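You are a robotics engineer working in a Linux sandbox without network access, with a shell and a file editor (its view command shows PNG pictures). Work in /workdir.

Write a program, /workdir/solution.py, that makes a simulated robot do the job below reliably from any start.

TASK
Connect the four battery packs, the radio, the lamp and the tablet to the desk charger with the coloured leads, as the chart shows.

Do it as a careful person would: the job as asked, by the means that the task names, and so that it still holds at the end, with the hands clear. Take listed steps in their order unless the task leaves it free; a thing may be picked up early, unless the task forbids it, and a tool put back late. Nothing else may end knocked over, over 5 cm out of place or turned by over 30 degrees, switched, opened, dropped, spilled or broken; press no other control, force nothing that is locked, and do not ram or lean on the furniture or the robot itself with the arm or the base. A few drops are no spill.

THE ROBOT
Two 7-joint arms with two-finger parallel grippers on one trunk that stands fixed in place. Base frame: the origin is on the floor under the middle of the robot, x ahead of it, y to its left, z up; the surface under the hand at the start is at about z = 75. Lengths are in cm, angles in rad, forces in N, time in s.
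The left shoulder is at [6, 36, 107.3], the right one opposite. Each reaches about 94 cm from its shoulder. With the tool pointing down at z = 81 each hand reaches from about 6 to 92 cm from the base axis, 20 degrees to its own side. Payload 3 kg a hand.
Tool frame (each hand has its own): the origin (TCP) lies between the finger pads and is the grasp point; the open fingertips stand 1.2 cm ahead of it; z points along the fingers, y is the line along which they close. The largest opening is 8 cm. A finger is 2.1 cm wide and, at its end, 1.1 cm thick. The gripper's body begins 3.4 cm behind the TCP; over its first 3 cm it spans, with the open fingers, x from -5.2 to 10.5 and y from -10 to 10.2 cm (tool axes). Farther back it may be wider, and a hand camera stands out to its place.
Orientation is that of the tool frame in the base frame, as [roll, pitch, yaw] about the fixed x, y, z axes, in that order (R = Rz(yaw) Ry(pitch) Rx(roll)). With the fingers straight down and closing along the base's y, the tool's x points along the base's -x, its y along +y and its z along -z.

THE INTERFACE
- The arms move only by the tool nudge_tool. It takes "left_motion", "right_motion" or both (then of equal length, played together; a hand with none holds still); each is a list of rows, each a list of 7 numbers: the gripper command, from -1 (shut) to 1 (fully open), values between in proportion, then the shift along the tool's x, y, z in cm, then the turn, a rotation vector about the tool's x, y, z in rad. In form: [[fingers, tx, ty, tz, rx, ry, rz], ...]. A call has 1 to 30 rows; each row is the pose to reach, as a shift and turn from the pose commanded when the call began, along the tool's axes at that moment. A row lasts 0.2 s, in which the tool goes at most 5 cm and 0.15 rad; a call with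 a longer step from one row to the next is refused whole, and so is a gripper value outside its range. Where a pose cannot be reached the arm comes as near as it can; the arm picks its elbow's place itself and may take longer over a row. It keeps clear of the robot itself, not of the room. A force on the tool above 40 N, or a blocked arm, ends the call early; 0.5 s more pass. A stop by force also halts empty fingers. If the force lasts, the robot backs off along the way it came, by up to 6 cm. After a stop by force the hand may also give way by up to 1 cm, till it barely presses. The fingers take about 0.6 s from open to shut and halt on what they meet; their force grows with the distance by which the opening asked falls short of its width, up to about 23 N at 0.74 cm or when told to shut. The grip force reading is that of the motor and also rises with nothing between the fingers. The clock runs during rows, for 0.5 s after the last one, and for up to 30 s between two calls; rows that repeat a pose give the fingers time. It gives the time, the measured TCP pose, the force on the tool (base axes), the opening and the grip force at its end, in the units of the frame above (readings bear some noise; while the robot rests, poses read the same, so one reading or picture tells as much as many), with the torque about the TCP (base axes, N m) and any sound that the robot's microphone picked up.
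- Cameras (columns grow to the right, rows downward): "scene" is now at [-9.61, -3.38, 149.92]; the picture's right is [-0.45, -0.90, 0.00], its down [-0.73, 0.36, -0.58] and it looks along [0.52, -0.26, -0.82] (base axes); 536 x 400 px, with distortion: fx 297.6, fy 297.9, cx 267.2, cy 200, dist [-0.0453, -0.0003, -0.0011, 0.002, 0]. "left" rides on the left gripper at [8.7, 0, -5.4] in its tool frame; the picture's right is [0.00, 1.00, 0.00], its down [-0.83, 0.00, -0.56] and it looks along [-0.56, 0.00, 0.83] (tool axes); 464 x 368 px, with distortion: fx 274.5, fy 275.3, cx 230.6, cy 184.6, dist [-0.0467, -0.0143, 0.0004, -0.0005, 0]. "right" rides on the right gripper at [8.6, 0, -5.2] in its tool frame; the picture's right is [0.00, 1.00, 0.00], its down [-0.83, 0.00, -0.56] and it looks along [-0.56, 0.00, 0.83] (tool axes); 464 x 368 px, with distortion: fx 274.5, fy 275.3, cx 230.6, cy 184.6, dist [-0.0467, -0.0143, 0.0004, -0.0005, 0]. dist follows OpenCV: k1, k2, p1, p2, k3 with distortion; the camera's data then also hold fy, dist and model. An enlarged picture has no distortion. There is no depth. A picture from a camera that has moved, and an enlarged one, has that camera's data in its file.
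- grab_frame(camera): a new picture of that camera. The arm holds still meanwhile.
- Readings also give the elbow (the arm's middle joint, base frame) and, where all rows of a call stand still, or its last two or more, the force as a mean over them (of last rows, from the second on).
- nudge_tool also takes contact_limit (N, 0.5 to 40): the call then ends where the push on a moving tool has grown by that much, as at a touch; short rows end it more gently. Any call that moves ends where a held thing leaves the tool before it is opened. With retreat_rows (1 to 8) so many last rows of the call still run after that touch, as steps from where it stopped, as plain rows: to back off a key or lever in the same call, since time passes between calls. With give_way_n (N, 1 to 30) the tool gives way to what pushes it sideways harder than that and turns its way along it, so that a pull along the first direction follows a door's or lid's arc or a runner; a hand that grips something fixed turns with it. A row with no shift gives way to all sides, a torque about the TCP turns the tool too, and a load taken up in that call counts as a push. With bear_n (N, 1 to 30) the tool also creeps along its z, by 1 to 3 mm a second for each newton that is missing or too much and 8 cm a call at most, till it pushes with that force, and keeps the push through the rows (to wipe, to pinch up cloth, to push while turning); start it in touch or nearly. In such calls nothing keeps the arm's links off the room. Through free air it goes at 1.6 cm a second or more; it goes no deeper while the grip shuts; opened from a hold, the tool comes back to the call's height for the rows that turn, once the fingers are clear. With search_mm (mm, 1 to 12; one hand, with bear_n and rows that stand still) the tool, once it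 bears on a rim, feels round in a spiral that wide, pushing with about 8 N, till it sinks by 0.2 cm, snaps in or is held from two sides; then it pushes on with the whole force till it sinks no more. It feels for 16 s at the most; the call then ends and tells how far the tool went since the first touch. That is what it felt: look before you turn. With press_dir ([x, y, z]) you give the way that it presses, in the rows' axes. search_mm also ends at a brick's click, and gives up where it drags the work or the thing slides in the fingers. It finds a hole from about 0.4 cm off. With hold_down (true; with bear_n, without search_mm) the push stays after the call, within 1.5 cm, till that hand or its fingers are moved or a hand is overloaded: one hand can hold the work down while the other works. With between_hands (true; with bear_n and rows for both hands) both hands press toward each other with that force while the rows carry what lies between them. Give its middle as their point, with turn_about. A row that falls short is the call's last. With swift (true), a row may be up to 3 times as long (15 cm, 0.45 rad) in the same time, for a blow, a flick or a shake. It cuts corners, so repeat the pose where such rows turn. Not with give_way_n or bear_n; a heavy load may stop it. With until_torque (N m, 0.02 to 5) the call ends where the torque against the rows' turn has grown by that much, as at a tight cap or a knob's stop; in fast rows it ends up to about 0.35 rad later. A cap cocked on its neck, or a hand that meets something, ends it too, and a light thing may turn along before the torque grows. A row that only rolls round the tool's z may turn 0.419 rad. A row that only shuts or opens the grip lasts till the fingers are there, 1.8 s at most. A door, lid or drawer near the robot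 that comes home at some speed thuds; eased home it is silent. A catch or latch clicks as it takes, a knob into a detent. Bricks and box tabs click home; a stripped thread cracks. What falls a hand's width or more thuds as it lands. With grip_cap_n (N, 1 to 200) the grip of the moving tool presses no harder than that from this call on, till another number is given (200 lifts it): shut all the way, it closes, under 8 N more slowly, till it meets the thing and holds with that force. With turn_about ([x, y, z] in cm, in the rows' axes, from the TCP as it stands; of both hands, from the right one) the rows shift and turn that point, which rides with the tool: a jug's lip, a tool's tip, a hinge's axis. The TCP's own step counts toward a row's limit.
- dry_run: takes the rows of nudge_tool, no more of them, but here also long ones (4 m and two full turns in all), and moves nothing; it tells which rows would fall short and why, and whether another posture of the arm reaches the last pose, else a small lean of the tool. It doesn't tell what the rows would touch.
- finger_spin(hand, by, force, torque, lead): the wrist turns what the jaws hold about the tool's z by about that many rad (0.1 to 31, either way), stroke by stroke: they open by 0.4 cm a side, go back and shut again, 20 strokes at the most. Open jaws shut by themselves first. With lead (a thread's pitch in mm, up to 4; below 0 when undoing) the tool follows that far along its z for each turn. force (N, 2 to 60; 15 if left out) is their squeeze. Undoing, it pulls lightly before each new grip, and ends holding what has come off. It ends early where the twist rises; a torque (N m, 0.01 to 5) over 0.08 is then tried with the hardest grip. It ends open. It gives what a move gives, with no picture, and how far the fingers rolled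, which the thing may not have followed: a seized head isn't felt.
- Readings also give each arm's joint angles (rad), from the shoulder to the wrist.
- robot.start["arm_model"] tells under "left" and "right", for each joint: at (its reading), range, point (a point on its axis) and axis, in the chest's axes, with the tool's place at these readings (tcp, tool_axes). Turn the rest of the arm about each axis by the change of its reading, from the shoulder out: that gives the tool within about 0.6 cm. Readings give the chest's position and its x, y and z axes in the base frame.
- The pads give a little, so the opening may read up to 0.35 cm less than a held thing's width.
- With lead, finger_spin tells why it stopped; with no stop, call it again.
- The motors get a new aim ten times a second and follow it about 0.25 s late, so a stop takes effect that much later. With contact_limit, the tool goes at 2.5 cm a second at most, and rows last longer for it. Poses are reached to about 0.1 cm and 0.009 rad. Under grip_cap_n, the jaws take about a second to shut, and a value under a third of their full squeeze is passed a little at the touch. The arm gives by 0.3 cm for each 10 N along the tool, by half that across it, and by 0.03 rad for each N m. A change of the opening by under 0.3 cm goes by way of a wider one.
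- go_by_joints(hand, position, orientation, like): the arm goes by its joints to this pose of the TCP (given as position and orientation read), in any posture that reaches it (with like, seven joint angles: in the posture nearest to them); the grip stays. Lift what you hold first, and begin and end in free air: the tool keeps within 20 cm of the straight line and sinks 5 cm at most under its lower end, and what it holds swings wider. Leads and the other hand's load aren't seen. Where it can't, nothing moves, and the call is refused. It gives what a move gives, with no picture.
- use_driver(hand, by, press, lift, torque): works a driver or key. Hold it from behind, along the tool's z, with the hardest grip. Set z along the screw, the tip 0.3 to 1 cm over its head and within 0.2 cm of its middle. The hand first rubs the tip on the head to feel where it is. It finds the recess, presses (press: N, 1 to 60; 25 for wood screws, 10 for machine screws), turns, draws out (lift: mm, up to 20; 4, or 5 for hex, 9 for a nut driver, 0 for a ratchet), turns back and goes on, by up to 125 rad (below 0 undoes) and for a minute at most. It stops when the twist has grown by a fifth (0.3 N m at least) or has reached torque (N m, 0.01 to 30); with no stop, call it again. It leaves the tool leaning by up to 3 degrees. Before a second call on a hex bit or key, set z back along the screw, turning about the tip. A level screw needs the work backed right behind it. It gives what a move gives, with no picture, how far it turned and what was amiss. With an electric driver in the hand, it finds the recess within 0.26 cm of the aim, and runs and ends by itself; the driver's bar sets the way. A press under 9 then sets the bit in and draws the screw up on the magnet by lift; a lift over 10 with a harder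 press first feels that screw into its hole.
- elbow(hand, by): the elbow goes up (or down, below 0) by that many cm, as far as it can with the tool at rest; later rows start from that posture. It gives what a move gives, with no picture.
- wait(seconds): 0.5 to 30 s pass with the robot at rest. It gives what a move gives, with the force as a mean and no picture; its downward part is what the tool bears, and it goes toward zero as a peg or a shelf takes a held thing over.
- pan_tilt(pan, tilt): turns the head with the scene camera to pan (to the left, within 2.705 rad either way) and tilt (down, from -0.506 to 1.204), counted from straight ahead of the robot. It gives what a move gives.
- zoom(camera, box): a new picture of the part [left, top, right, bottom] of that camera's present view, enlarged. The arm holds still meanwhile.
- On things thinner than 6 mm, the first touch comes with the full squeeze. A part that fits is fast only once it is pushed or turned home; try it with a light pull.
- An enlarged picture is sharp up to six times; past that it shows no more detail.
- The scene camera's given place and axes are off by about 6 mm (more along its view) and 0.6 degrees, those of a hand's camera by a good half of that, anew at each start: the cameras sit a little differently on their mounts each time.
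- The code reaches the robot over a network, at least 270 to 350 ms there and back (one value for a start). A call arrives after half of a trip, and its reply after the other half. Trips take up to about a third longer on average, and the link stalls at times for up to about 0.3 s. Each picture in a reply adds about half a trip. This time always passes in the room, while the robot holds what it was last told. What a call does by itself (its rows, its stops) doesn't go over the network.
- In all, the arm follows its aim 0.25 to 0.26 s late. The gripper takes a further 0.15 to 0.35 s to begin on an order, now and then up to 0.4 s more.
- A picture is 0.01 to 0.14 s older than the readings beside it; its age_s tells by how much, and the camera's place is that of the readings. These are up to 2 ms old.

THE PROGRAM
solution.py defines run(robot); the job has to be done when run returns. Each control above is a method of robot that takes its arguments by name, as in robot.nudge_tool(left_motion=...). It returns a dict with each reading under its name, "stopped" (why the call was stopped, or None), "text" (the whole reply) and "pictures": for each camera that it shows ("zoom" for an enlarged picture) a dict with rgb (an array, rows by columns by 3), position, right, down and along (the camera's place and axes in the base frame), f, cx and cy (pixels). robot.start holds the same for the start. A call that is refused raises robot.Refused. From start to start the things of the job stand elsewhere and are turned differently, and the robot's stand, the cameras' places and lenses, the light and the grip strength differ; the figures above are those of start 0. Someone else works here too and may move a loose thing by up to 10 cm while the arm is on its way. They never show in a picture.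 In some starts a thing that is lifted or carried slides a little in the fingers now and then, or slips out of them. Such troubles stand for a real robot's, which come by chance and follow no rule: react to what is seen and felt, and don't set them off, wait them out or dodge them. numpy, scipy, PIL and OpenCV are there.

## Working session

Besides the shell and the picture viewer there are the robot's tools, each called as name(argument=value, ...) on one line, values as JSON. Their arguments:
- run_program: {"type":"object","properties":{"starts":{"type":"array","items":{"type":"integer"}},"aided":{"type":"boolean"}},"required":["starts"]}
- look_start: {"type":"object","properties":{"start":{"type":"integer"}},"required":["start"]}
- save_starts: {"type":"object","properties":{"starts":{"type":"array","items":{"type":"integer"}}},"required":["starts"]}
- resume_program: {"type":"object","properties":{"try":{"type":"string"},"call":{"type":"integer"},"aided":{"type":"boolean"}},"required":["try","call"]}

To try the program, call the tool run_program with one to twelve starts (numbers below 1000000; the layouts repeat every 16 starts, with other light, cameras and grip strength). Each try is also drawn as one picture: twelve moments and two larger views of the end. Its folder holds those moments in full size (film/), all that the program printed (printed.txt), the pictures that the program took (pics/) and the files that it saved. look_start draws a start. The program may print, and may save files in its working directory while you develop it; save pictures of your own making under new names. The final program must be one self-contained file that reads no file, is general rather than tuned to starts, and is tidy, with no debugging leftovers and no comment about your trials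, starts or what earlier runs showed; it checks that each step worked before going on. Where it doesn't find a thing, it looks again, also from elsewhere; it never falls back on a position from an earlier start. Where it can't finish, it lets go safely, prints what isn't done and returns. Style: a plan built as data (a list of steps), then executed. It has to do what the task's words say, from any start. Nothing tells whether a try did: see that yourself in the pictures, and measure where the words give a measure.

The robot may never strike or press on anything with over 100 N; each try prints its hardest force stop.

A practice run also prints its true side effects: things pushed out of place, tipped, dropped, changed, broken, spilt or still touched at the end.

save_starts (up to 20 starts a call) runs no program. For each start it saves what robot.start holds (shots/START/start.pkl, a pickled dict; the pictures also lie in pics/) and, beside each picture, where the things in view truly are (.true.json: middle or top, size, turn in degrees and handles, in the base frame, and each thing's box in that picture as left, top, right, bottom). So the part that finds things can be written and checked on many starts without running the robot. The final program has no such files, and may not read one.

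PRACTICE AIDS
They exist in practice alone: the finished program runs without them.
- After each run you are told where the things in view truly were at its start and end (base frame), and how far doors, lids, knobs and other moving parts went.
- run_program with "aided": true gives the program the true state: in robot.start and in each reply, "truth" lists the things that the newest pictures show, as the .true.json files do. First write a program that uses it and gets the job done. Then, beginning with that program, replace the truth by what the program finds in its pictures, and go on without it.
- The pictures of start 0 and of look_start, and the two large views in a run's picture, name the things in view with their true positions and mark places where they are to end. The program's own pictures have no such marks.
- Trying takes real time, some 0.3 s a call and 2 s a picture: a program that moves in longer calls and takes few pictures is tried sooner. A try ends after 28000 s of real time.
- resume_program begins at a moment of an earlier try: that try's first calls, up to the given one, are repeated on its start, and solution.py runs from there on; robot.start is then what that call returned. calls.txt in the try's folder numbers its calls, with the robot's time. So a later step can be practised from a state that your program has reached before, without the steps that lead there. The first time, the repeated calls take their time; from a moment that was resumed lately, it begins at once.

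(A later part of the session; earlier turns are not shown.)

```bash
cd /workdir && ls shots | head -20; ls shots/0; cat t20.py | head -30; ls runs/024_start33/pics runs/023_start20/pics 2>/dev/null | head; find runs -name "*.png" -path "*pics*" | wc -l
```

```text
0
1
10
11
112
12
13
14
15
16
2
3
32
4
48
5
6
64
7
8
pics
start.pkl
from dev import *
START=pickle.load(open('shots/0/start.pkl','rb')); arm=Arm(START,'right')
rng=np.random.default_rng(0)
def sols(p,R):
    q=rng.uniform(arm.ends[:,0],arm.ends[:,1],(150,7)); q[:,1]=rng.uniform(-1.2,1.5,150); q[:,3]=2.4; q[:,5]=rng.uniform(.3,1.5,150);q[:,0]*=.7;q[:,2]*=.7
    for _ in range(25): q=arm.toward(q,p,R)
    q=(q-arm.ends.mean(1)+np.pi)%(2*np.pi)-np.pi+arm.ends.mean(1)
    _,_,t,A=arm.frames(q); ok=(np.linalg.norm(t-p,axis=1)<.1)&(np.abs(A-R).max((1,2))<.01)
    return q[ok]
for wall in (-69.5,):
  arm.wall=wall
  for pitch in (-0.3,-0.6,-0.9):
    print('wall',wall,'pitch',pitch,'y=',list(range(8,-62,-11)))
    for x in (13,17,21,25,30):
        row=[]
        for y in range(8,-62,-11):
            q=sols(np.array([x,y,78]),attitude(0,pitch)); s=np.minimum(arm.slack(q),q[:,5]/0.35)
            el=arm.frames(q)[0][:,3,1]; side=(q[:,4]>0)
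            row.append('/'.join(f'{np.max(s[m],initial=-.99):4.1f}' for m in (side,~side)))
        print(x,' '.join(row))
0
```

```bash
cd /workdir && wc -l src/*.py && cat src/00_head.py src/02_const.py src/04_poses.py src/05_arm.py src/06_hand.py
```

```text
   34 src/00_head.py
   14 src/02_const.py
   51 src/04_poses.py
   90 src/05_arm.py
  106 src/06_hand.py
   81 src/10_view.py
   22 src/15_colours.py
   47 src/20_sockets.py
  128 src/25_survey.py
  191 src/30_plugs.py
  187 src/40_desk.py
  172 src/45_grasp.py
  550 src/50_job.py
  107 src/60_plan.py
 1780 total
"""Connects the packs, the radio, the lamp and the tablet to the desk charger, as the chart shows.

The right hand's camera finds the sockets, reads the chart and finds the plugs. The plan is a list of
steps, one for each plug. Lengths are in cm, angles in rad, and places are in the base frame.
"""

import contextlib
import functools
import itertools
import re
from collections import namedtuple

import cv2
import numpy as np
from scipy import ndimage
from scipy.optimize import least_squares
from scipy.spatial.transform import Rotation
import pickle, time, traceback, sys  #DBG
np.set_printoptions(precision=2, suppress=True, linewidth=200)  #DBG
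PICS = []; LIMIT = 2200  #DBG
def log(*a):  #DBG
    with open("log.txt", "a") as f: print(*a, file=f)  #DBG
def keep(name, thing):  #DBG
    with open(name + ".pkl", "wb") as f: pickle.dump(thing, f)  #DBG
def log_picture(v):  #DBG
    PICS.append(({k: x for k, x in v.picture.items() if k != "rgb"}, v.mount, v.hidden)); keep("pics", PICS)  #DBG
    log("    PIC", len(PICS) - 1, traceback.extract_stack()[-3].name)  #DBG
def log_move(h, options):  #DBG
    r = h.reply; s = h.side; h.calls = getattr(h, "calls", 0) + 1  #DBG
    who = [f.name for f in traceback.extract_stack()[:-2] if f.name not in ("move", "shift", "play", "follow", "travel", "<genexpr>", "grip")][-1]  #DBG
    if r["time_s"] > LIMIT: log("ABORT"); raise SystemExit  #DBG
    extra = [l[:200] for l in r["text"].split("\n") if not l.startswith(("left_", "right_", "chest", "head ", "head_", "time_s", "stopped in", "stops so")) and "allow a turn" not in l]  #DBG
    e = Rotation.from_matrix(h.rotation @ np.diag([-1., 1, -1])).as_euler("ZXY") * [1, -1, -1]  #DBG
    log(f"    {r['time_s']:.0f}s {who}", h.position, e, "err", h.position - h.aim[0], "F", h.force.round(1).tolist(), "w", h.width, "q", np.round(r[s + "_joint angles"], 1).tolist(), (r["stopped"] or "")[:110], extra or "")  #DBG
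PORTS = ("port 1", "port 2", "port 3", "port 4", "port A", "port B", "port C")
DEVICES = ("pack 1", "pack 2", "pack 3", "pack 4", "radio", "lamp", "tablet")
PLUG_FOR = {**dict.fromkeys(PORTS[:4] + DEVICES[:4], "round"),
            **dict.fromkeys(PORTS[4:], "flat"), **dict.fromkeys(DEVICES[4:], "small")}
TABLE = 75.0
FORWARD, LEFT, UP = np.eye(3)


class Trouble(Exception):
    """Something didn't work out as it should."""


class Awkward(Trouble):
    """The arm has no safe way to a pose."""
# ---------------------------------------------------------------- poses

CAMERA_IN_TOOL = np.array([8.65, 0.0, -5.3])
CAMERA_AXES_IN_TOOL = np.array([[0, 1, 0], [-0.827, 0, -0.5625], [-0.5625, 0, 0.827]]).T
PAD_HALF_WIDTH, PAD_REACH, FINGER_THICKNESS = 1.05, 1.2, 1.2


def grid(xs, ys, zs):
    """All points with these coordinates; an argument that is a single number gives no axis."""
    return np.squeeze(np.stack(np.meshgrid(xs, ys, zs, indexing="ij"), -1))


def turning(axis, angle):
    """The rotation matrices for these angles about a coordinate axis."""
    matrix = np.zeros(np.shape(angle) + (3, 3))
    first, second = (axis + 1) % 3, (axis + 2) % 3
    matrix[..., axis, axis] = 1
    matrix[..., first, first] = matrix[..., second, second] = np.cos(angle)
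    matrix[..., second, first], matrix[..., first, second] = np.sin(angle), -np.sin(angle)
    return matrix


def attitude(yaw=0.0, pitch=0.0, roll=0.0):
    """Fingers down, pointing forward by `pitch` and to the right by `roll`, the camera facing `yaw`."""
    return turning(2, yaw) @ turning(0, -roll) @ turning(1, np.pi - pitch)


def heading(yaw):
    return np.stack([np.cos(yaw), np.sin(yaw), np.zeros_like(yaw)], -1)


def angle_between(first, second):
    return Rotation.from_matrix(first.T @ second).magnitude()


def poses_along(start, waypoints, step):
    """Poses on straight lines through waypoints, each a position or a (position, rotation) pair."""
    poses = [start]
    for waypoint in waypoints:
        origin, axes = poses[-1]
        end, rotation = waypoint if isinstance(waypoint, tuple) else (waypoint, axes)
        shift, turn = np.asarray(end, float) - origin, Rotation.from_matrix(axes.T @ rotation).as_rotvec()
        count = int(max(1, np.ceil(np.linalg.norm(shift) / step), np.ceil(np.linalg.norm(turn) / 0.1)))
        poses += [(origin + shift * k, axes @ Rotation.from_rotvec(turn * k).as_matrix())
                  for k in np.arange(1, count + 1) / count]
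    return poses[1:]


def pose_to_see(target, distance, rotation):
    """The hand's pose from which its camera has the target in the picture's middle."""
    return target - rotation @ (CAMERA_IN_TOOL + distance * CAMERA_AXES_IN_TOOL[:, 2]), rotation
# ---------------------------------------------------------------- arm

JOINT_MARGINS = np.array([0.6, 0.5, 0.6, 0.2, 0.45, 0.35, 0.45])
EASY_POSTURE, WRIST = np.array([0.8, 0.3, -0.8, 2.3, 0.4, 0.8, -0.3]), 5
SWING_STEP, SWING_STEPS = 0.15, 24


class Arm:
    """Foresees the arm's postures, many at once; like the robot, it moves the joints as little as it can."""

    def __init__(self, start, side):
        model, chest = start["arm_model"][side], np.array(start["chest axes"], float)
        self.zero, self.ends = np.array(model["at"], float), np.array(model["range"], float)
        self.points = np.array([*model["point"], model["tcp"]], float) @ chest + start["chest position"]
        self.axes, self.tool = np.array(model["axis"], float) @ chest, (np.array(model["tool_axes"], float) @ chest).T
        self.ends[WRIST, 0] = 0.0  # the hand would flip over if the wrist passed through straight
        self.wall = -np.inf

    def frames(self, postures):
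        """The joints' points and axes, and the tool's position and rotation."""
        point, rotation = np.tile(self.points[0], (len(postures), 1)), np.tile(np.eye(3), (len(postures), 1, 1))
        points, axes = [], []
        for link, axis, angle in zip(np.diff(self.points, axis=0), self.axes, (postures - self.zero).T[..., None, None]):
            points.append(point)
            axes.append(rotation @ axis)
            cross = np.cross(np.eye(3), axis)
            rotation = rotation @ (np.eye(3) + np.sin(angle) * cross + (1 - np.cos(angle)) * cross @ cross)
            point = point + rotation @ link
        return np.stack(points, 1), np.stack(axes, 1), point, rotation @ self.tool

    def toward(self, postures, position, rotation, drift=0.0):
        """One step of the joints toward a pose; `drift` is followed as far as it leaves the tool at rest."""
        points, axes, tool, tool_axes = self.frames(postures)
        rates = np.concatenate([np.cross(axes, tool[:, None] - points) / 30, axes], -1)
        error = np.c_[(position - tool) / 30, np.cross(tool_axes, rotation, axis=-2).sum(-1) / 2]
        error -= ((drift + np.zeros_like(postures))[:, None] @ rates)[:, 0]
        step = rates @ np.linalg.solve(rates.transpose(0, 2, 1) @ rates + 1e-5 * np.eye(6), error[..., None])
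        return postures + drift + np.clip(step[..., 0], -0.5, 0.5)

    def track(self, postures, poses):
        """The postures along the poses."""
        way = []
        for pose in poses:
            postures = self.toward(self.toward(postures, *pose), *pose)
            way.append(postures)
        return np.array(way)

    def slack(self, postures):
        """1 or more for a posture well clear of the wall, the trunk and the joints' ends, 0 where it meets one."""
        flat = postures.reshape(-1, 7)
        points, axes = self.frames(flat)[:2]
        wrist = points[:, 5] + np.multiply.outer((-1, 7), axes[:, 5])
        return np.min([(points[:, 3, 1] - 6 * np.abs(axes[:, 3, 1]) - 7 - self.wall) / 6,
                       (wrist[..., 1].min(0) - 7 - self.wall) / 3,
                       (np.linalg.norm((wrist - points[:, 0])[..., :2], axis=-1).min(0) - 21) / 5,
                       (np.minimum(flat - self.ends[:, 0], self.ends[:, 1] - flat) / JOINT_MARGINS).min(1)],
                      0).reshape(postures.shape[:-1])

    def swings(self, posture):
        """The postures with the same pose of the tool, in a row with this one in its middle."""
        points, axes, tool, tool_axes = self.frames(posture[None])
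        free = np.linalg.svd(np.c_[np.cross(axes[0], tool - points[0]), axes[0]])[0][:, -1]
        rows, drift = [np.array([posture, posture])], np.array([-free, free])
        for _ in range(SWING_STEPS):
            drift = SWING_STEP * drift / np.linalg.norm(drift, axis=1, keepdims=True)
            rows.append(self.toward(self.toward(rows[-1], tool, tool_axes, drift), tool, tool_axes))
            drift = rows[-1] - rows[-2]
        rows = np.array(rows)
        return np.r_[rows[:0:-1, 0], rows[:, 1]]

    def best_swing(self, posture, poses):
        """The postures by which to swing the elbow before going through the poses, and the least slack on the way."""
        slack = self.slack(self.track(posture[None], poses)).min()
        if slack > 1:
            return [], slack
        row = self.swings(posture)
        there = self.slack(row)
        there = np.where(there >= min(0.5, there[SWING_STEPS] - 0.05), np.inf, there - 0.5)
        there = np.r_[np.minimum.accumulate(there[SWING_STEPS::-1])[:0:-1], np.minimum.accumulate(there[SWING_STEPS:])]
        slack = np.minimum(there, ndimage.minimum_filter(self.slack(self.track(row, poses)).min(0), 3))
        steps = np.arange(len(row)) - SWING_STEPS
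        best = np.argmax(np.minimum(slack, 1.3) - 0.012 * np.abs(steps) + 0.1 * (steps == 0))
        count = int(np.ceil(abs(steps[best]) / 3))
        return row[np.linspace(SWING_STEPS, best, count + 1)[1:].round().astype(int)], slack[best]

    def easy_posture(self, pose, near):
        """A posture with slack for this pose, not farther than need be from another one."""
        start = [part[0] for part in self.frames(EASY_POSTURE[None])[2:]]
        row = self.swings(self.track(EASY_POSTURE[None], poses_along(start, [pose], 3.0))[-1, 0])
        return row[np.argmax(np.minimum(self.slack(row), 1) - 0.1 * np.linalg.norm(row - near, axis=1))]
# ---------------------------------------------------------------- hand

class Hand:
    """One arm, moved by poses in the base frame."""

    def __init__(self, robot, side):
        self.robot, self.side, self.arm = robot, side, Arm(robot.start, side)
        self.mount = np.zeros(6)
        self.take(robot.start)
        self.aim = self.position, self.rotation
        self.opening = self.width if self.width > 2 else 0.0
        self.sounds, self.heard_pop = [], False

    def take(self, reply):
        self.reply = reply
        self.position = np.array(reply[self.side + "_position"], float)
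        self.rotation = Rotation.from_euler("xyz", reply[self.side + "_orientation"]).as_matrix()
        self.width = reply[self.side + "_grip_width"]
        self.force = np.array(reply[self.side + "_contact_force"], float)
        self.joints = np.array(reply[self.side + "_joint angles"], float)

    def play(self, poses, **options):
        """One call through the given poses; true if it ran to its end."""
        start, axes = self.aim
        rows = [[min(1.0, self.opening / 4 - 1), *map(float, axes.T @ (position - start)),
                 *map(float, Rotation.from_matrix(axes.T @ rotation).as_rotvec())] for position, rotation in poses]
        self.take(self.robot.nudge_tool(**{self.side + "_motion": rows}, **options))
        self.sounds += re.findall(r"\w+", " ".join(re.findall(r"heard: (.*)", self.reply["text"])))
        self.heard_pop |= "pop" in self.sounds
        self.aim = poses[-1]
        log_move(self, options)  #DBG
        astray = np.linalg.norm(self.position - self.aim[0]) > 0.6 or angle_between(self.rotation, self.aim[1]) > 0.05
        if self.reply["stopped"] or astray or "search_mm" in options:
            self.aim = self.position, self.rotation
        return not (self.reply["stopped"] or astray)

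    def follow(self, poses, opening=None, rest=1, **options):
        """Goes through the poses and stays at the last one for `rest` rows; true if it got there."""
        if opening is not None:
            self.opening = float(opening)
        poses = poses + poses[-1:] * rest
        self.sounds = []
        return all(self.play(poses[first:first + 30], **options) for first in range(0, len(poses), 30))

    def move(self, *waypoints, step=3.0, **options):
        return self.follow(poses_along(self.aim, waypoints, step), **options)

    def reach(self, clear, *waypoints, step=3.0, then=(), **options):
        """Moves to `clear` and on through the waypoints; at `clear` it swings the elbow if they, or `then`, call for it."""
        first = poses_along(self.aim, [clear], step)
        poses = poses_along(first[-1], waypoints, step)
        swing, slack = self.arm.best_swing(self.arm.track(self.joints[None], first)[-1, 0], poses + poses_along(poses[-1], then, 3.0))
        if len(swing) or slack < 1: log("    swing", len(swing), round(float(slack), 2), poses[-1][0])  #DBG
        if slack < 0.2:
            raise Awkward("the arm can't get there clear of the wall and of itself")
        if len(swing):
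            if not self.follow(first, **options):
                return False
            for posture in swing:
                self.go_by_joints(self.aim, posture)
            first = []
        return self.follow(first + poses, **options)

    def go_by_joints(self, pose, posture):
        try:
            self.take(self.robot.go_by_joints(hand=self.side, position=pose[0].tolist(), like=posture.tolist(),
                                              orientation=Rotation.from_matrix(pose[1]).as_euler("xyz").tolist()))
        except self.robot.Refused as refusal:
            raise Awkward(str(refusal)) from refusal
        log_move(self, {})  #DBG
        self.aim = (self.position, self.rotation) if self.reply["stopped"] else pose

    def shift(self, by, **options):
        return self.move(self.aim[0] + np.asarray(by, float), **options)

    def settle(self, **options):
        """Makes up for the little that the hand is off the pose it was sent to."""
        goal, self.aim = self.aim, (self.position, self.rotation)
        return self.move(goal, rest=2, **options)

    def grip(self, opening):
        self.move(self.aim[0], opening=opening, rest=4)

    def fingers(self):
        """The corners of both pads and both fingers' shanks, in the base frame."""
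        inner = self.width / 2
        pad = grid([-1.1, 1.1], [inner, inner + 1.45], [-1.3, 1.25]).reshape(-1, 3)
        shank = np.r_[grid([-1.1, 1.1], [inner + 0.5, inner + 1.5], 0).reshape(-1, 3),
                      grid([-1.3, 1.3], [inner + 0.5, inner + 4.2], -3.5).reshape(-1, 3)]
        return [self.position + (part * (1, side, 1)) @ self.rotation.T for part in (pad, shank) for side in (1, -1)]

    def picture(self, target=None, span=None):
        """A picture from the hand's camera: all of it, or enlarged to `span` cm around a target."""
        if target is None:
            picture = self.robot.grab_frame(camera=self.side)["pictures"][self.side]
        else:
            lens = self.robot.start["pictures"][self.side]
            size = np.array(lens["rgb"].shape[1::-1], float)
            seen = ((target - self.position) @ self.rotation - CAMERA_IN_TOOL) @ CAMERA_AXES_IN_TOOL
            half = size / 2 * np.clip(span * lens["f"] / seen[2] / size[0], 1 / 6, 1)
            middle = np.clip(seen[:2] / seen[2] * lens["f"] + (lens["cx"], lens["cy"]), half, size - half)
            box = [int(edge) for edge in (*(middle - half), *(middle + half))]
            picture = self.robot.zoom(camera=self.side, box=box)["pictures"]["zoom"]
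        view = View(picture, self.mount, self.fingers())
        log_picture(view)  #DBG
        return view
```

```bash
cd /workdir && cat src/40_desk.py src/45_grasp.py
```

```text
# ---------------------------------------------------------------- the desk

SHOULDER = np.array([6.0, -36.0, 107.3])
SOCKET_HEIGHT, CABLE_LENGTH, WALL_BESIDE_TABLET, WALL_BESIDE_PACKS = 3.6, 38.5, 8.9, 68.0

# first and last socket of a thing, how far it reaches beyond them, how far behind the faces it begins, its height
BLOCKS = (("pack 1", "pack 4", 2.0, 0.0, 7.2), ("port 1", "port C", 2.8, 0.0, 6.7), ("radio", "radio", 4.2, 0.0, 8.6),
          ("lamp", "lamp", 3.2, 0.0, 5.6), ("lamp", "lamp", 1.0, 0.3, 11.3), ("lamp", "lamp", 2.0, 0.6, 11.3),
          ("lamp", "lamp", 3.0, 1.2, 11.3), ("tablet", "tablet", 4.4, 0.0, 6.0),
          ("tablet", "tablet", 4.4, 1.7, 7.0), ("tablet", "tablet", 4.4, 3.2, 8.3), ("tablet", "tablet", 4.4, 4.5, 9.8),
          ("pack 1", "tablet", 0.0, 11.0, 32.0))

# turns of a plug (yaw, pitch, roll) with which it still goes into its socket, the straightest first
LEANS = ((0, 0, 0), (0, 0.04, 0), (0, 0, -0.07), (-0.06, 0, 0.06), (-0.11, 0, 0.12), (-0.12, 0, 0.14),
         (0, 0.09, 0), (0, 0.04, -0.13))


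def hand_hull():
    """Points on the gripper's body, its camera and the wrist, in the tool frame."""
    middle = ((1.6, 2.35), (2.45, 2.5), (3.45, 3.0), (4.25, 3.65), (5.2, 4.55), (5.2, 7.0))
    sides = ((1.6, 2.55), (2.5, 2.9), (3.3, 3.3), (4.3, 4.3), (4.6, 5.3), (4.6, 7.0))
    ends = ((1.6, 3.0), (2.5, 3.3), (3.25, 4.05), (4.0, 5.0), (4.0, 7.5))
    body = [(side * x, y, -back) for y in np.linspace(-9.6, 9.6, 17) for side in (1, -1)
            for x, back in (middle if abs(y) < 2.5 else sides if abs(y) < 7 else ends)]
    camera = [(x, y, -back) for x, back in ((8.0, 3.9), (10.4, 5.55), (10.4, 8.0)) for y in (-2.5, 0, 2.5)]
    wrist = [heading(np.arange(12) * np.pi / 6) * radius - back * UP for radius, back in ((6.0, 14), (7.5, 23))]
    return np.concatenate([body, camera, grid([-2, 2], [-10.2, 10.2], -9).reshape(-1, 3), *wrist])


HULL = hand_hull()


def hull_points(positions, rotations):
    return positions[..., None, :] + HULL @ np.swapaxes(rotations, -1, -2)


def finger_points(positions, rotations, openings):
    """Points on the fingers, for one pose or for many."""
    finger = np.array([(x, y, z) for x in (-PAD_HALF_WIDTH, PAD_HALF_WIDTH)
                       for y, z in ((0, PAD_REACH), (FINGER_THICKNESS, PAD_REACH), (0, 0), (1.4, 0), (2.4, -1.6))])
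    finger = finger + np.multiply.outer(openings, LEFT / 2)[..., None, :]
    return positions[..., None, :] + np.concatenate([finger, finger * (1, -1, 1)], -2) @ np.swapaxes(rotations, -1, -2)


def spare_reach(positions, rotations):
    """How much farther the arm could stretch."""
    along = rotations[..., 2]
    wrist = positions - 21.0 * along - SHOULDER
    ahead = (wrist * along).sum(-1)
    return 71.0 - np.hypot(np.sqrt((wrist * wrist).sum(-1) - ahead * ahead) - 8.8, ahead)


def spare_fold(positions, rotations):
    """How much closer to the shoulder the wrist could come."""
    return np.linalg.norm((positions - 21.0 * rotations[..., 2] - SHOULDER)[..., :2], axis=-1) - 19.5


class Desk:
    """The devices and the wall as the sockets place them, and what is plugged in."""

    def __init__(self, sockets):
        self.sockets, self.plugged, self.lying = sockets, {}, {}
        self.face, _, height = np.median(list(sockets.values()), 0)
        self.top, self.wall = height - SOCKET_HEIGHT, sockets["tablet"][1] - WALL_BESIDE_TABLET
        self.edge = sockets["pack 1"][1] + 8.5
        self.table = grid(np.arange(self.face - 33, self.face - 0.4, MAP_STEP),
                          np.arange(self.wall + 0.2, self.edge, MAP_STEP), self.top)
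        self.leads = {colour: np.zeros(self.table.shape[:2], np.float32) for colour in COLOURS}
        self.loops = {}
        self.blocks = [((self.face + behind, sockets[last][1] - beyond, 0),
                        (self.face + 40, sockets[first][1] + beyond, self.top + tall))
                       for first, last, beyond, behind, tall in BLOCKS]
        self.blocks.append(((-100, -200, 0), (200, self.wall, 300)))

    def room(self, positions, rotations, openings, plugs=True):
        """How far the hand stays from the devices, the wall and the plugs in their sockets."""
        points = np.concatenate([hull_points(positions, rotations), finger_points(positions, rotations, openings)], -2)
        blocks = list(self.blocks)
        for plug in self.plugged.values() if plugs else ():
            corners = plug.corners()
            blocks.append(((corners[:, 0].min() - BOOT_LENGTH, corners[:, 1].min(), 0), corners.max(0)))
        points = np.moveaxis(points, -1, 0).astype(np.float32, order="C")
        room = np.inf
        for low, high in np.array(blocks, np.float32):
            x, y, z = (np.maximum(start - along, along - end) for along, start, end in zip(points, low, high))
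            room = np.minimum(room, np.maximum(np.maximum(x, y), z).min(-1))
        return room

    def shapes(self):
        """The corners of boxes that hold the devices."""
        return [grid([low[0] - 0.5, low[0] + 8], [low[1] - 0.6, high[1] + 0.6], [self.top, high[2]]).reshape(-1, 3)
                for low, high in self.blocks[:-2]]

    def off_the_wall(self, position, rotation, margin=1.2):
        """The pose, shifted to the left if the hand would come closer to the wall."""
        return position + LEFT * max(0, self.wall + margin - hull_points(position, rotation)[:, 1].min()), rotation

    def way_in(self, held, socket):
        """The number of the first lean with which the hand can bring the held plug home, or None."""
        for number, lean in enumerate(LEANS):
            position, rotation = held.hand_pose(self.sockets[socket], level(*lean))
            if self.room(position, rotation, held.width, plugs=False) > 0.2 and spare_reach(position, rotation) > 0:
                return number
        return None

    def around(self, place, reach):
        """The slices of the table's grid within `reach` of a place."""
        middle = (place[:2] - self.table[0, 0, :2]) / MAP_STEP
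        return tuple(slice(int(np.clip(at - reach / MAP_STEP, 0, size - 2)), int(max(2, at + reach / MAP_STEP)))
                     for at, size in zip(middle, self.table.shape))

    def note_leads(self, view):
        """Takes over from a picture from above where the leads lie."""
        blocked, seen = view.sample(self.table + 0.3 * UP, view.blocked)
        seen &= blocked == 0
        pixels = view.project(self.table + 0.3 * UP).astype(np.float32)
        for colour, lead in self.leads.items():
            lead[seen] = cv2.remap(view.masks[colour], pixels, None, cv2.INTER_LINEAR)[seen]

    def cuts(self, colour):
        """A map of where this lead is seen cut in two, as by another one that lies on it."""
        pieces, count = ndimage.label(self.leads[colour] > (0.6 if colour == "black" else 0.35), np.ones((3, 3)))
        pieces *= (np.bincount(pieces.ravel()) > (130 if colour == "black" else 60))[pieces]
        return ndimage.maximum_filter(pieces, 17) > ndimage.minimum_filter(np.where(pieces, pieces, count + 1), 17)

    def loop(self, sockets):
        """Points along a lead as it will lie when it is in both sockets."""
        ends = np.array([self.sockets[socket] for socket in sockets])
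        half = abs(ends[0, 1] - ends[1, 1]) / 2
        depth = np.sqrt(max(9, 2 * (CABLE_LENGTH / np.pi) ** 2 - half ** 2))
        return ends.mean(0) - 3.3 * FORWARD - (depth, half, 0) * heading(np.linspace(-np.pi / 2, np.pi / 2, 40))

    def expect_loop(self, colour, sockets):
        line = np.round((self.loop(sockets) - self.table[0, 0])[:, 1::-1] / MAP_STEP).astype(np.int32)
        self.loops[colour] = cv2.polylines(np.zeros_like(self.leads[colour]), [line], False, 1.0, 4)

    def sweep(self, sockets, ys):
        """How far before the faces a lead in these sockets can come to lie, at these places along the row."""
        first, second = (self.sockets[socket][1] for socket in sockets)
        half = abs(first - second) / 2
        share = np.maximum(0, 1 - ((ys - (first + second) / 2) / (half + 4)) ** 2)
        return (share > 0) * (3.3 + np.sqrt(share * ((CABLE_LENGTH / 2) ** 2 - half ** 2 - SOCKET_HEIGHT ** 2)))

    def intrusion(self, leads, points):
        """How far these points on the table lie within the loops of leads, each given by its sockets."""
        depth = np.max([np.zeros(points.shape[:-1]), *(self.sweep(sockets, points[..., 1]) for sockets in leads)], 0)
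        return np.where(depth > 0, points[..., 0] - (self.face - depth), -np.inf)

    def look_up(self, image, points):
        """The values of a map of the table at these points."""
        at = np.round((points[..., :2] - self.table[0, 0, :2]) / MAP_STEP).astype(int)
        at = np.clip(at, 0, np.array(image.shape) - 1)
        return image[at[..., 0], at[..., 1]]

    def spots(self, depth, step):
        """Places on the table, clear of the devices and the wall, up to `depth` before the sockets."""
        return grid(np.arange(self.face - depth, self.face - 7, step), np.arange(self.wall + 11.5, self.edge - 4, step),
                    self.top).reshape(-1, 3)

    def crowding(self, colour, places):
        """How bad these places are for a plug: other leads lie or will lie there, or the hand has little room."""
        others = sum(lead + 0.5 * self.loops[other] for other, lead in self.leads.items() if other != colour)
        crowd = ndimage.uniform_filter(others, (45, 45)) + 0.5 * ndimage.uniform_filter(others, (20, 20))
        return (60 * self.look_up(crowd, places) + 2 * np.maximum(0, self.wall + 13 - places[:, 1])
                + 1.5 * np.maximum(0, places[:, 0] - (self.face - 8)))

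    def free_spot(self, colour, near, anchor):
        """A place for a plug in the open, near a place and not too far from the plug at `anchor`, if there is one."""
        spots = self.spots(23, 0.5)
        cost = self.crowding(colour, spots) + 0.25 * np.linalg.norm((spots - near)[:, :2], axis=1)
        if anchor is not None:
            cost += np.maximum(0, np.linalg.norm(spots - anchor, axis=1) - 0.7 * CABLE_LENGTH)
        return spots[cost.argmin()]

    def parking_spot(self, plug, leads, others):
        """A place behind a plug for it to wait, outside the loops of `leads` and apart from the `others`."""
        spots = self.spots(25, 0.5)
        cost = self.crowding(plug.colour, spots) + np.abs(spots - plug.middle) @ (0.15, 0.3, 0)
        cost += 3 * np.maximum(0, self.intrusion(leads, spots + 2.4 * FORWARD))
        cost += 0.5 * np.maximum(0, 3 - spare_fold(spots - 0.7 * FORWARD, attitude(0, 0.45)))
        for other in others:
            apart = (spots - other.middle)[:, :2]
            if other.colour == plug.colour:
                cost += 1.5 * np.maximum(0, 4.5 - apart[:, 1] * np.sign(plug.middle[1] - other.middle[1]))
            else:
                cost += 2 * np.maximum(0, 4.5 - np.linalg.norm(apart, axis=1))
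        return spots[cost.argmin()]
# ---------------------------------------------------------------- grasps

Grasp = namedtuple("Grasp", "position rotation opening cost")

WEAK_PATCH, FIRM_PATCH, REGRASP_COST, HOPELESS, OVER_CABLES, OVER_TABLE = 0.25, 0.42, 2.5, 9.0, 0.45, 0.1

# spare opening and the hand's shift to the left; the wide ones sweep a plug away from the wall as they shut
JAWS = ((0.55, 0), (1.2, 0), (1.2, 0.3), (1.2, -0.3), (2.0, 0.6), (2.0, -0.6), (3.4, 1.3), (4.8, 2.0), (6.2, 2.7))


def choices(turns, pitches, rolls, backs, lifts):
    """Rows of: turn against the plug, pitch, roll, TCP behind the plug's front, fingertips' lift, and JAWS."""
    return np.array([(*hold, *jaws) for *hold, jaws in itertools.product(turns, pitches, rolls, backs, lifts, JAWS)])


PLUG_CHOICES = choices(np.linspace(-0.6, 0.6, 9), (0, 0.2, 0.35, 0.48, 0.55), (0, 0.08, -0.08, 0.15, -0.15, 0.28, -0.28),
                       (1.0, 1.85, 2.05, 2.3), (0, OVER_CABLES))
CABLE_CHOICES = choices(np.linspace(-0.8, 0.8, 9), (0, 0.15, 0.3), (0,), (1.4,), (0,))


def tip_depth(pitch):
    """How far the fingertips' lowest corner is below the TCP."""
    return PAD_HALF_WIDTH * np.abs(np.sin(pitch)) + PAD_REACH * np.cos(pitch)


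def patch(held):
    """The area in which each pad touches the held plug."""
    steps = (np.arange(20) + 0.5) / 20
    side = held.front + grid(-steps * held.length, 0, (steps - 0.5) * held.height) @ held.axes.T
    return np.mean((np.abs(side[..., 0]) < PAD_HALF_WIDTH) & (np.abs(side[..., 2]) < PAD_REACH)) * held.length * held.height


def clutter(desk, plug):
    """Maps of what is in the fingers' way: cables low enough to pass over, and what stands higher."""
    low, high = np.zeros((2, *desk.table.shape[:2]), np.float32)
    part = desk.around(plug.middle, 10)
    along, aside, _ = np.moveaxis((desk.table[part] - plug.front) @ level(plug.yaw), -1, 0)
    fringe = (np.abs(aside) < plug.width / 2 + 0.3) & (along < 1.2) & (along > -4.2)
    body = (np.abs(aside) < plug.width / 2 - 0.15) & (along < -0.15) & (along > 0.15 - plug.length)
    for colour, lead in desk.leads.items():
        itself = fringe if colour == plug.colour else fringe & ~body & (colour == "black")
        lead = np.clip(2 * lead[part] - 0.5, 0, 1) * ~itself
        low[part] = np.maximum(low[part], lead)
        high[part] = np.maximum(high[part], ndimage.grey_dilation(np.maximum(ndimage.grey_opening(lead, 7), lead * body), 3))
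    for other in desk.lying.values():
        if np.linalg.norm(other.middle - plug.middle) > 1:
            high[part] = np.maximum(high[part], np.linalg.norm((desk.table[part] - other.point(other.tip / 2))[..., :2], axis=-1) < 0.6)
    for seated in desk.plugged.values():
        offset = desk.table[part] - seated.front
        high[part] = np.maximum(high[part], 4 * ((np.abs(offset[..., 1]) < 0.6) & (offset[..., 0] > -8)))
    return low, high


def hand_poses(desk, plug, rows):
    """The hand's positions, rotations and openings for these choices."""
    turn, pitch, roll, back, lift, spare, aside = rows.T
    yaw, grip = plug.yaw + turn, plug.point(-1.4)
    openings = plug.width + spare + 2.0 * np.abs(np.sin(turn)) + plug.height * np.abs(np.sin(roll - plug.roll)) / 2
    lowest = desk.top + OVER_TABLE + lift + tip_depth(pitch) + (openings / 2 + FINGER_THICKNESS) * np.abs(np.sin(roll))
    heights = np.maximum(lowest, grip[2] - plug.height / 2 + tip_depth(pitch) - 0.2)
    sideways = aside + (heights - grip[2]) * np.tan(roll)
    positions = grip - (back - 1.4)[:, None] * heading(yaw) + sideways[:, None] * heading(yaw + np.pi / 2)
    positions[:, 2] = heights
    return positions, attitude(yaw, pitch, roll), openings


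def cheapest(desk, plug, rows, cost):
    """The best of the choices that leave the hand room, once what is in the fingers' way is counted; or None."""
    turn, pitch, roll, back, lift, spare, aside = rows.T
    positions, rotations, openings = hand_poses(desk, plug, rows)
    tilt, fold = np.clip(plug.roll, -0.3, 0.3) * plug.tilted, spare_fold(positions, rotations)
    raised = lift + (plug.width + 1.5 + 2 * np.maximum(0, aside * np.sign(roll))) * np.abs(roll) - 5 * np.maximum(0, tilt * roll)
    possible = (openings <= 8) & (np.abs(plug.yaw + turn) < 2.2) & (raised <= max(0, plug.height - 0.4)) & (fold > 0)
    cost = np.where(possible, cost + 1.5 * np.abs(turn) + 4 * turn ** 2 + 6 * np.abs(roll - tilt) + lift
                    + 0.3 * np.abs(spare - 1.2) + 0.4 * (spare < 1) + 0.3 * np.abs(aside) + 0.3 * np.maximum(0, 4 - fold), np.inf)
    low, high = clutter(desk, plug)
    x, y = grid(np.linspace(-1, 1, 9) * PAD_HALF_WIDTH, np.linspace(-1, 1, 25), 0).reshape(-1, 3).T[:2]
    best, order = None, np.argsort(cost)
    for some in np.split(order, np.arange(250, len(order), 250)):
        bound = best.cost if best else HOPELESS
        if cost[some[0]] > bound:
            break
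        hull = hull_points(positions[some], rotations[some]).min(1)
        keep = (hull[:, 2] > desk.top + 0.4) & (hull[:, 1] > desk.wall + 0.45) & (spare_reach(positions[some], rotations[some]) > 0)
        some, close = some[keep], hull[keep, 2] < desk.top + 1.3
        span = openings[some, None] / 2 + FINGER_THICKNESS + 0.15
        tips = np.stack(np.broadcast_arrays(x, y * span, PAD_REACH), -1) @ rotations[some].transpose(0, 2, 1) + positions[some, None]
        above = tips[..., 2] - desk.top
        in_the_way = desk.look_up(low, tips) * np.where(above < OVER_CABLES + 0.05, 1, 0.1) + 2 * desk.look_up(high, tips) * (above < 1.5)
        total = cost[some] + 0.4 * close + 16 * span[:, 0] * in_the_way.mean(1)
        some, total = some[total < bound], total[total < bound]
        if len(some):
            total[desk.room(positions[some], rotations[some], openings[some]) < 0.3] = np.inf
            if np.isfinite(total.min()):
                n = some[total.argmin()]
                best = Grasp(positions[n], rotations[n], openings[n], total.min())
                chosen = rows[n]  #DBG
    log("    grasp", plug, (chosen.round(2).tolist(), round(float(best.cost), 2)) if best else None)  #DBG
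    return best


@functools.cache
def hold_costs(desk, kind, socket, tilted):
    """For each of PLUG_CHOICES, how badly the plug would then sit in the fingers for this socket, if there is one."""
    plug = Plug(None, kind, np.zeros(3), np.eye(3))
    _, pitch, roll, back, lift, _, _ = PLUG_CHOICES.T
    holds, which = np.unique(np.c_[pitch, back, lift + np.abs(roll) * (0.5 if tilted else plug.width + 1.5) / 2], axis=0, return_inverse=True)
    extra = []
    for tilt, behind, above in holds:
        front = np.array([behind, 0, plug.height / 2 - tip_depth(tilt) - OVER_TABLE - above])
        held = plug.at(front, np.eye(3)).seen_from(np.zeros(3), attitude(0, tilt))
        area = patch(held)
        lean = None if area < FIRM_PATCH + 0.05 else desk.way_in(held, socket) if socket else 0
        extra.append(np.inf if area < WEAK_PATCH else REGRASP_COST if lean is None else 0.15 * lean)
    return np.array(extra)[which.ravel()] + 0.8 * np.abs(pitch - (0.35 if socket else 0.2)) + 0.5 * np.abs(back - 1.85)


def plan_grasp(desk, plug, socket, misses=0):
    """The best way to take a plug for this socket, or None; after a miss the choice is varied."""
    cost = hold_costs(desk, plug.kind, socket, plug.tilted).copy()
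    chance = np.random.default_rng(misses)
    for column in PLUG_CHOICES.T if misses else ():
        values, which = np.unique(column, return_inverse=True)
        cost += 0.5 * chance.random(len(values))[which]
    return cheapest(desk, plug, PLUG_CHOICES, cost)


def cable_pieces(desk, plug):
    """Follows the cable from a plug; gives its pieces, each with its distance from the plug's middle."""
    lead = ndimage.gaussian_filter(desk.leads[plug.colour], 1.5)
    point, yaw = plug.point(-plug.length - BOOT_LENGTH) * (1, 1, 0) + (desk.top + CABLE_RADIUS) * UP, plug.yaw
    for step in range(1, 21):
        yaws = yaw + np.linspace(-0.5, 0.5, 21)
        score = desk.look_up(lead, point - np.multiply.outer((0.5, 1, 1.5), heading(yaws))).mean(0) - 0.1 * np.abs(yaws - yaw)
        if score.max() < 0.08:
            return
        yaw = yaws[score.argmax()]
        point = point - heading(yaw)
        facing = np.arctan(np.tan(yaw))
        yield step + plug.length / 2 + BOOT_LENGTH, yaw, Plug(plug.colour, "cable", point + 1.4 * heading(facing), level(facing))


def plan_drag(desk, plug, anchor):
    """Where to pinch a plug's cable, and the hand's poses that then draw the plug into the open; or None."""
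    pinches = [(cheapest(desk, piece, CABLE_CHOICES, 2 * CABLE_CHOICES[:, 1] + 0.2 * distance), distance, yaw)
               for distance, yaw, piece in cable_pieces(desk, plug)]
    pinches = [pinch for pinch in pinches if pinch[0]]
    ends = desk.spots(29, 2.0)
    for grasp, distance, yaw in sorted(pinches, key=lambda pinch: pinch[0].cost)[:3]:
        toward = (plug.middle - ends) * (1, 1, 0)
        far, yaws = np.linalg.norm(toward, axis=1), np.arctan2(toward[:, 1], toward[:, 0])
        cost = desk.crowding(plug.colour, ends + distance * heading(yaws)) + 0.1 * far + 5 * np.maximum(0, np.abs(yaws) - 1)
        cost[far < distance + 3.5] = np.inf
        if anchor is not None:
            cost[np.linalg.norm(ends - anchor, axis=1) > CABLE_LENGTH - distance] = np.inf
        start = grasp.position + 1.2 * UP, grasp.rotation
        facing = np.arctan2(-grasp.rotation[0, 1], grasp.rotation[1, 1])
        for n in np.argsort(cost)[:min(40, np.isfinite(cost).sum())]:
            turned = np.clip(facing + np.angle(np.exp(1j * (yaws[n] - yaw))), -1.5, 1.5)
            poses = [start] + poses_along(start, [(np.r_[ends[n, :2], start[0][2]], attitude(turned))], 1.0)
            if desk.room(*map(np.array, zip(*poses)), np.zeros(len(poses))).min() > 0.3:
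                log("    drag", distance, grasp.position, "->", ends[n], round(float(turned), 2), round(float(cost[n]), 1))  #DBG
                return grasp, poses, plug.at(ends[n] + (distance + plug.length / 2) * heading(yaws[n]), level(yaws[n]))
    return None


def left_lying(plug, anchor):
    """Roughly how a plug will lie once the other end of its lead is at `anchor`."""
    apart = plug.middle[1] - anchor[1]
    share = np.clip((abs(apart) - 10) / 22, 0, 1)
    yaw = (1 - share) * plug.yaw + share * np.copysign(1.35, apart)
    return plug.at(plug.middle + heading(yaw) * plug.length / 2, level(yaw))
```

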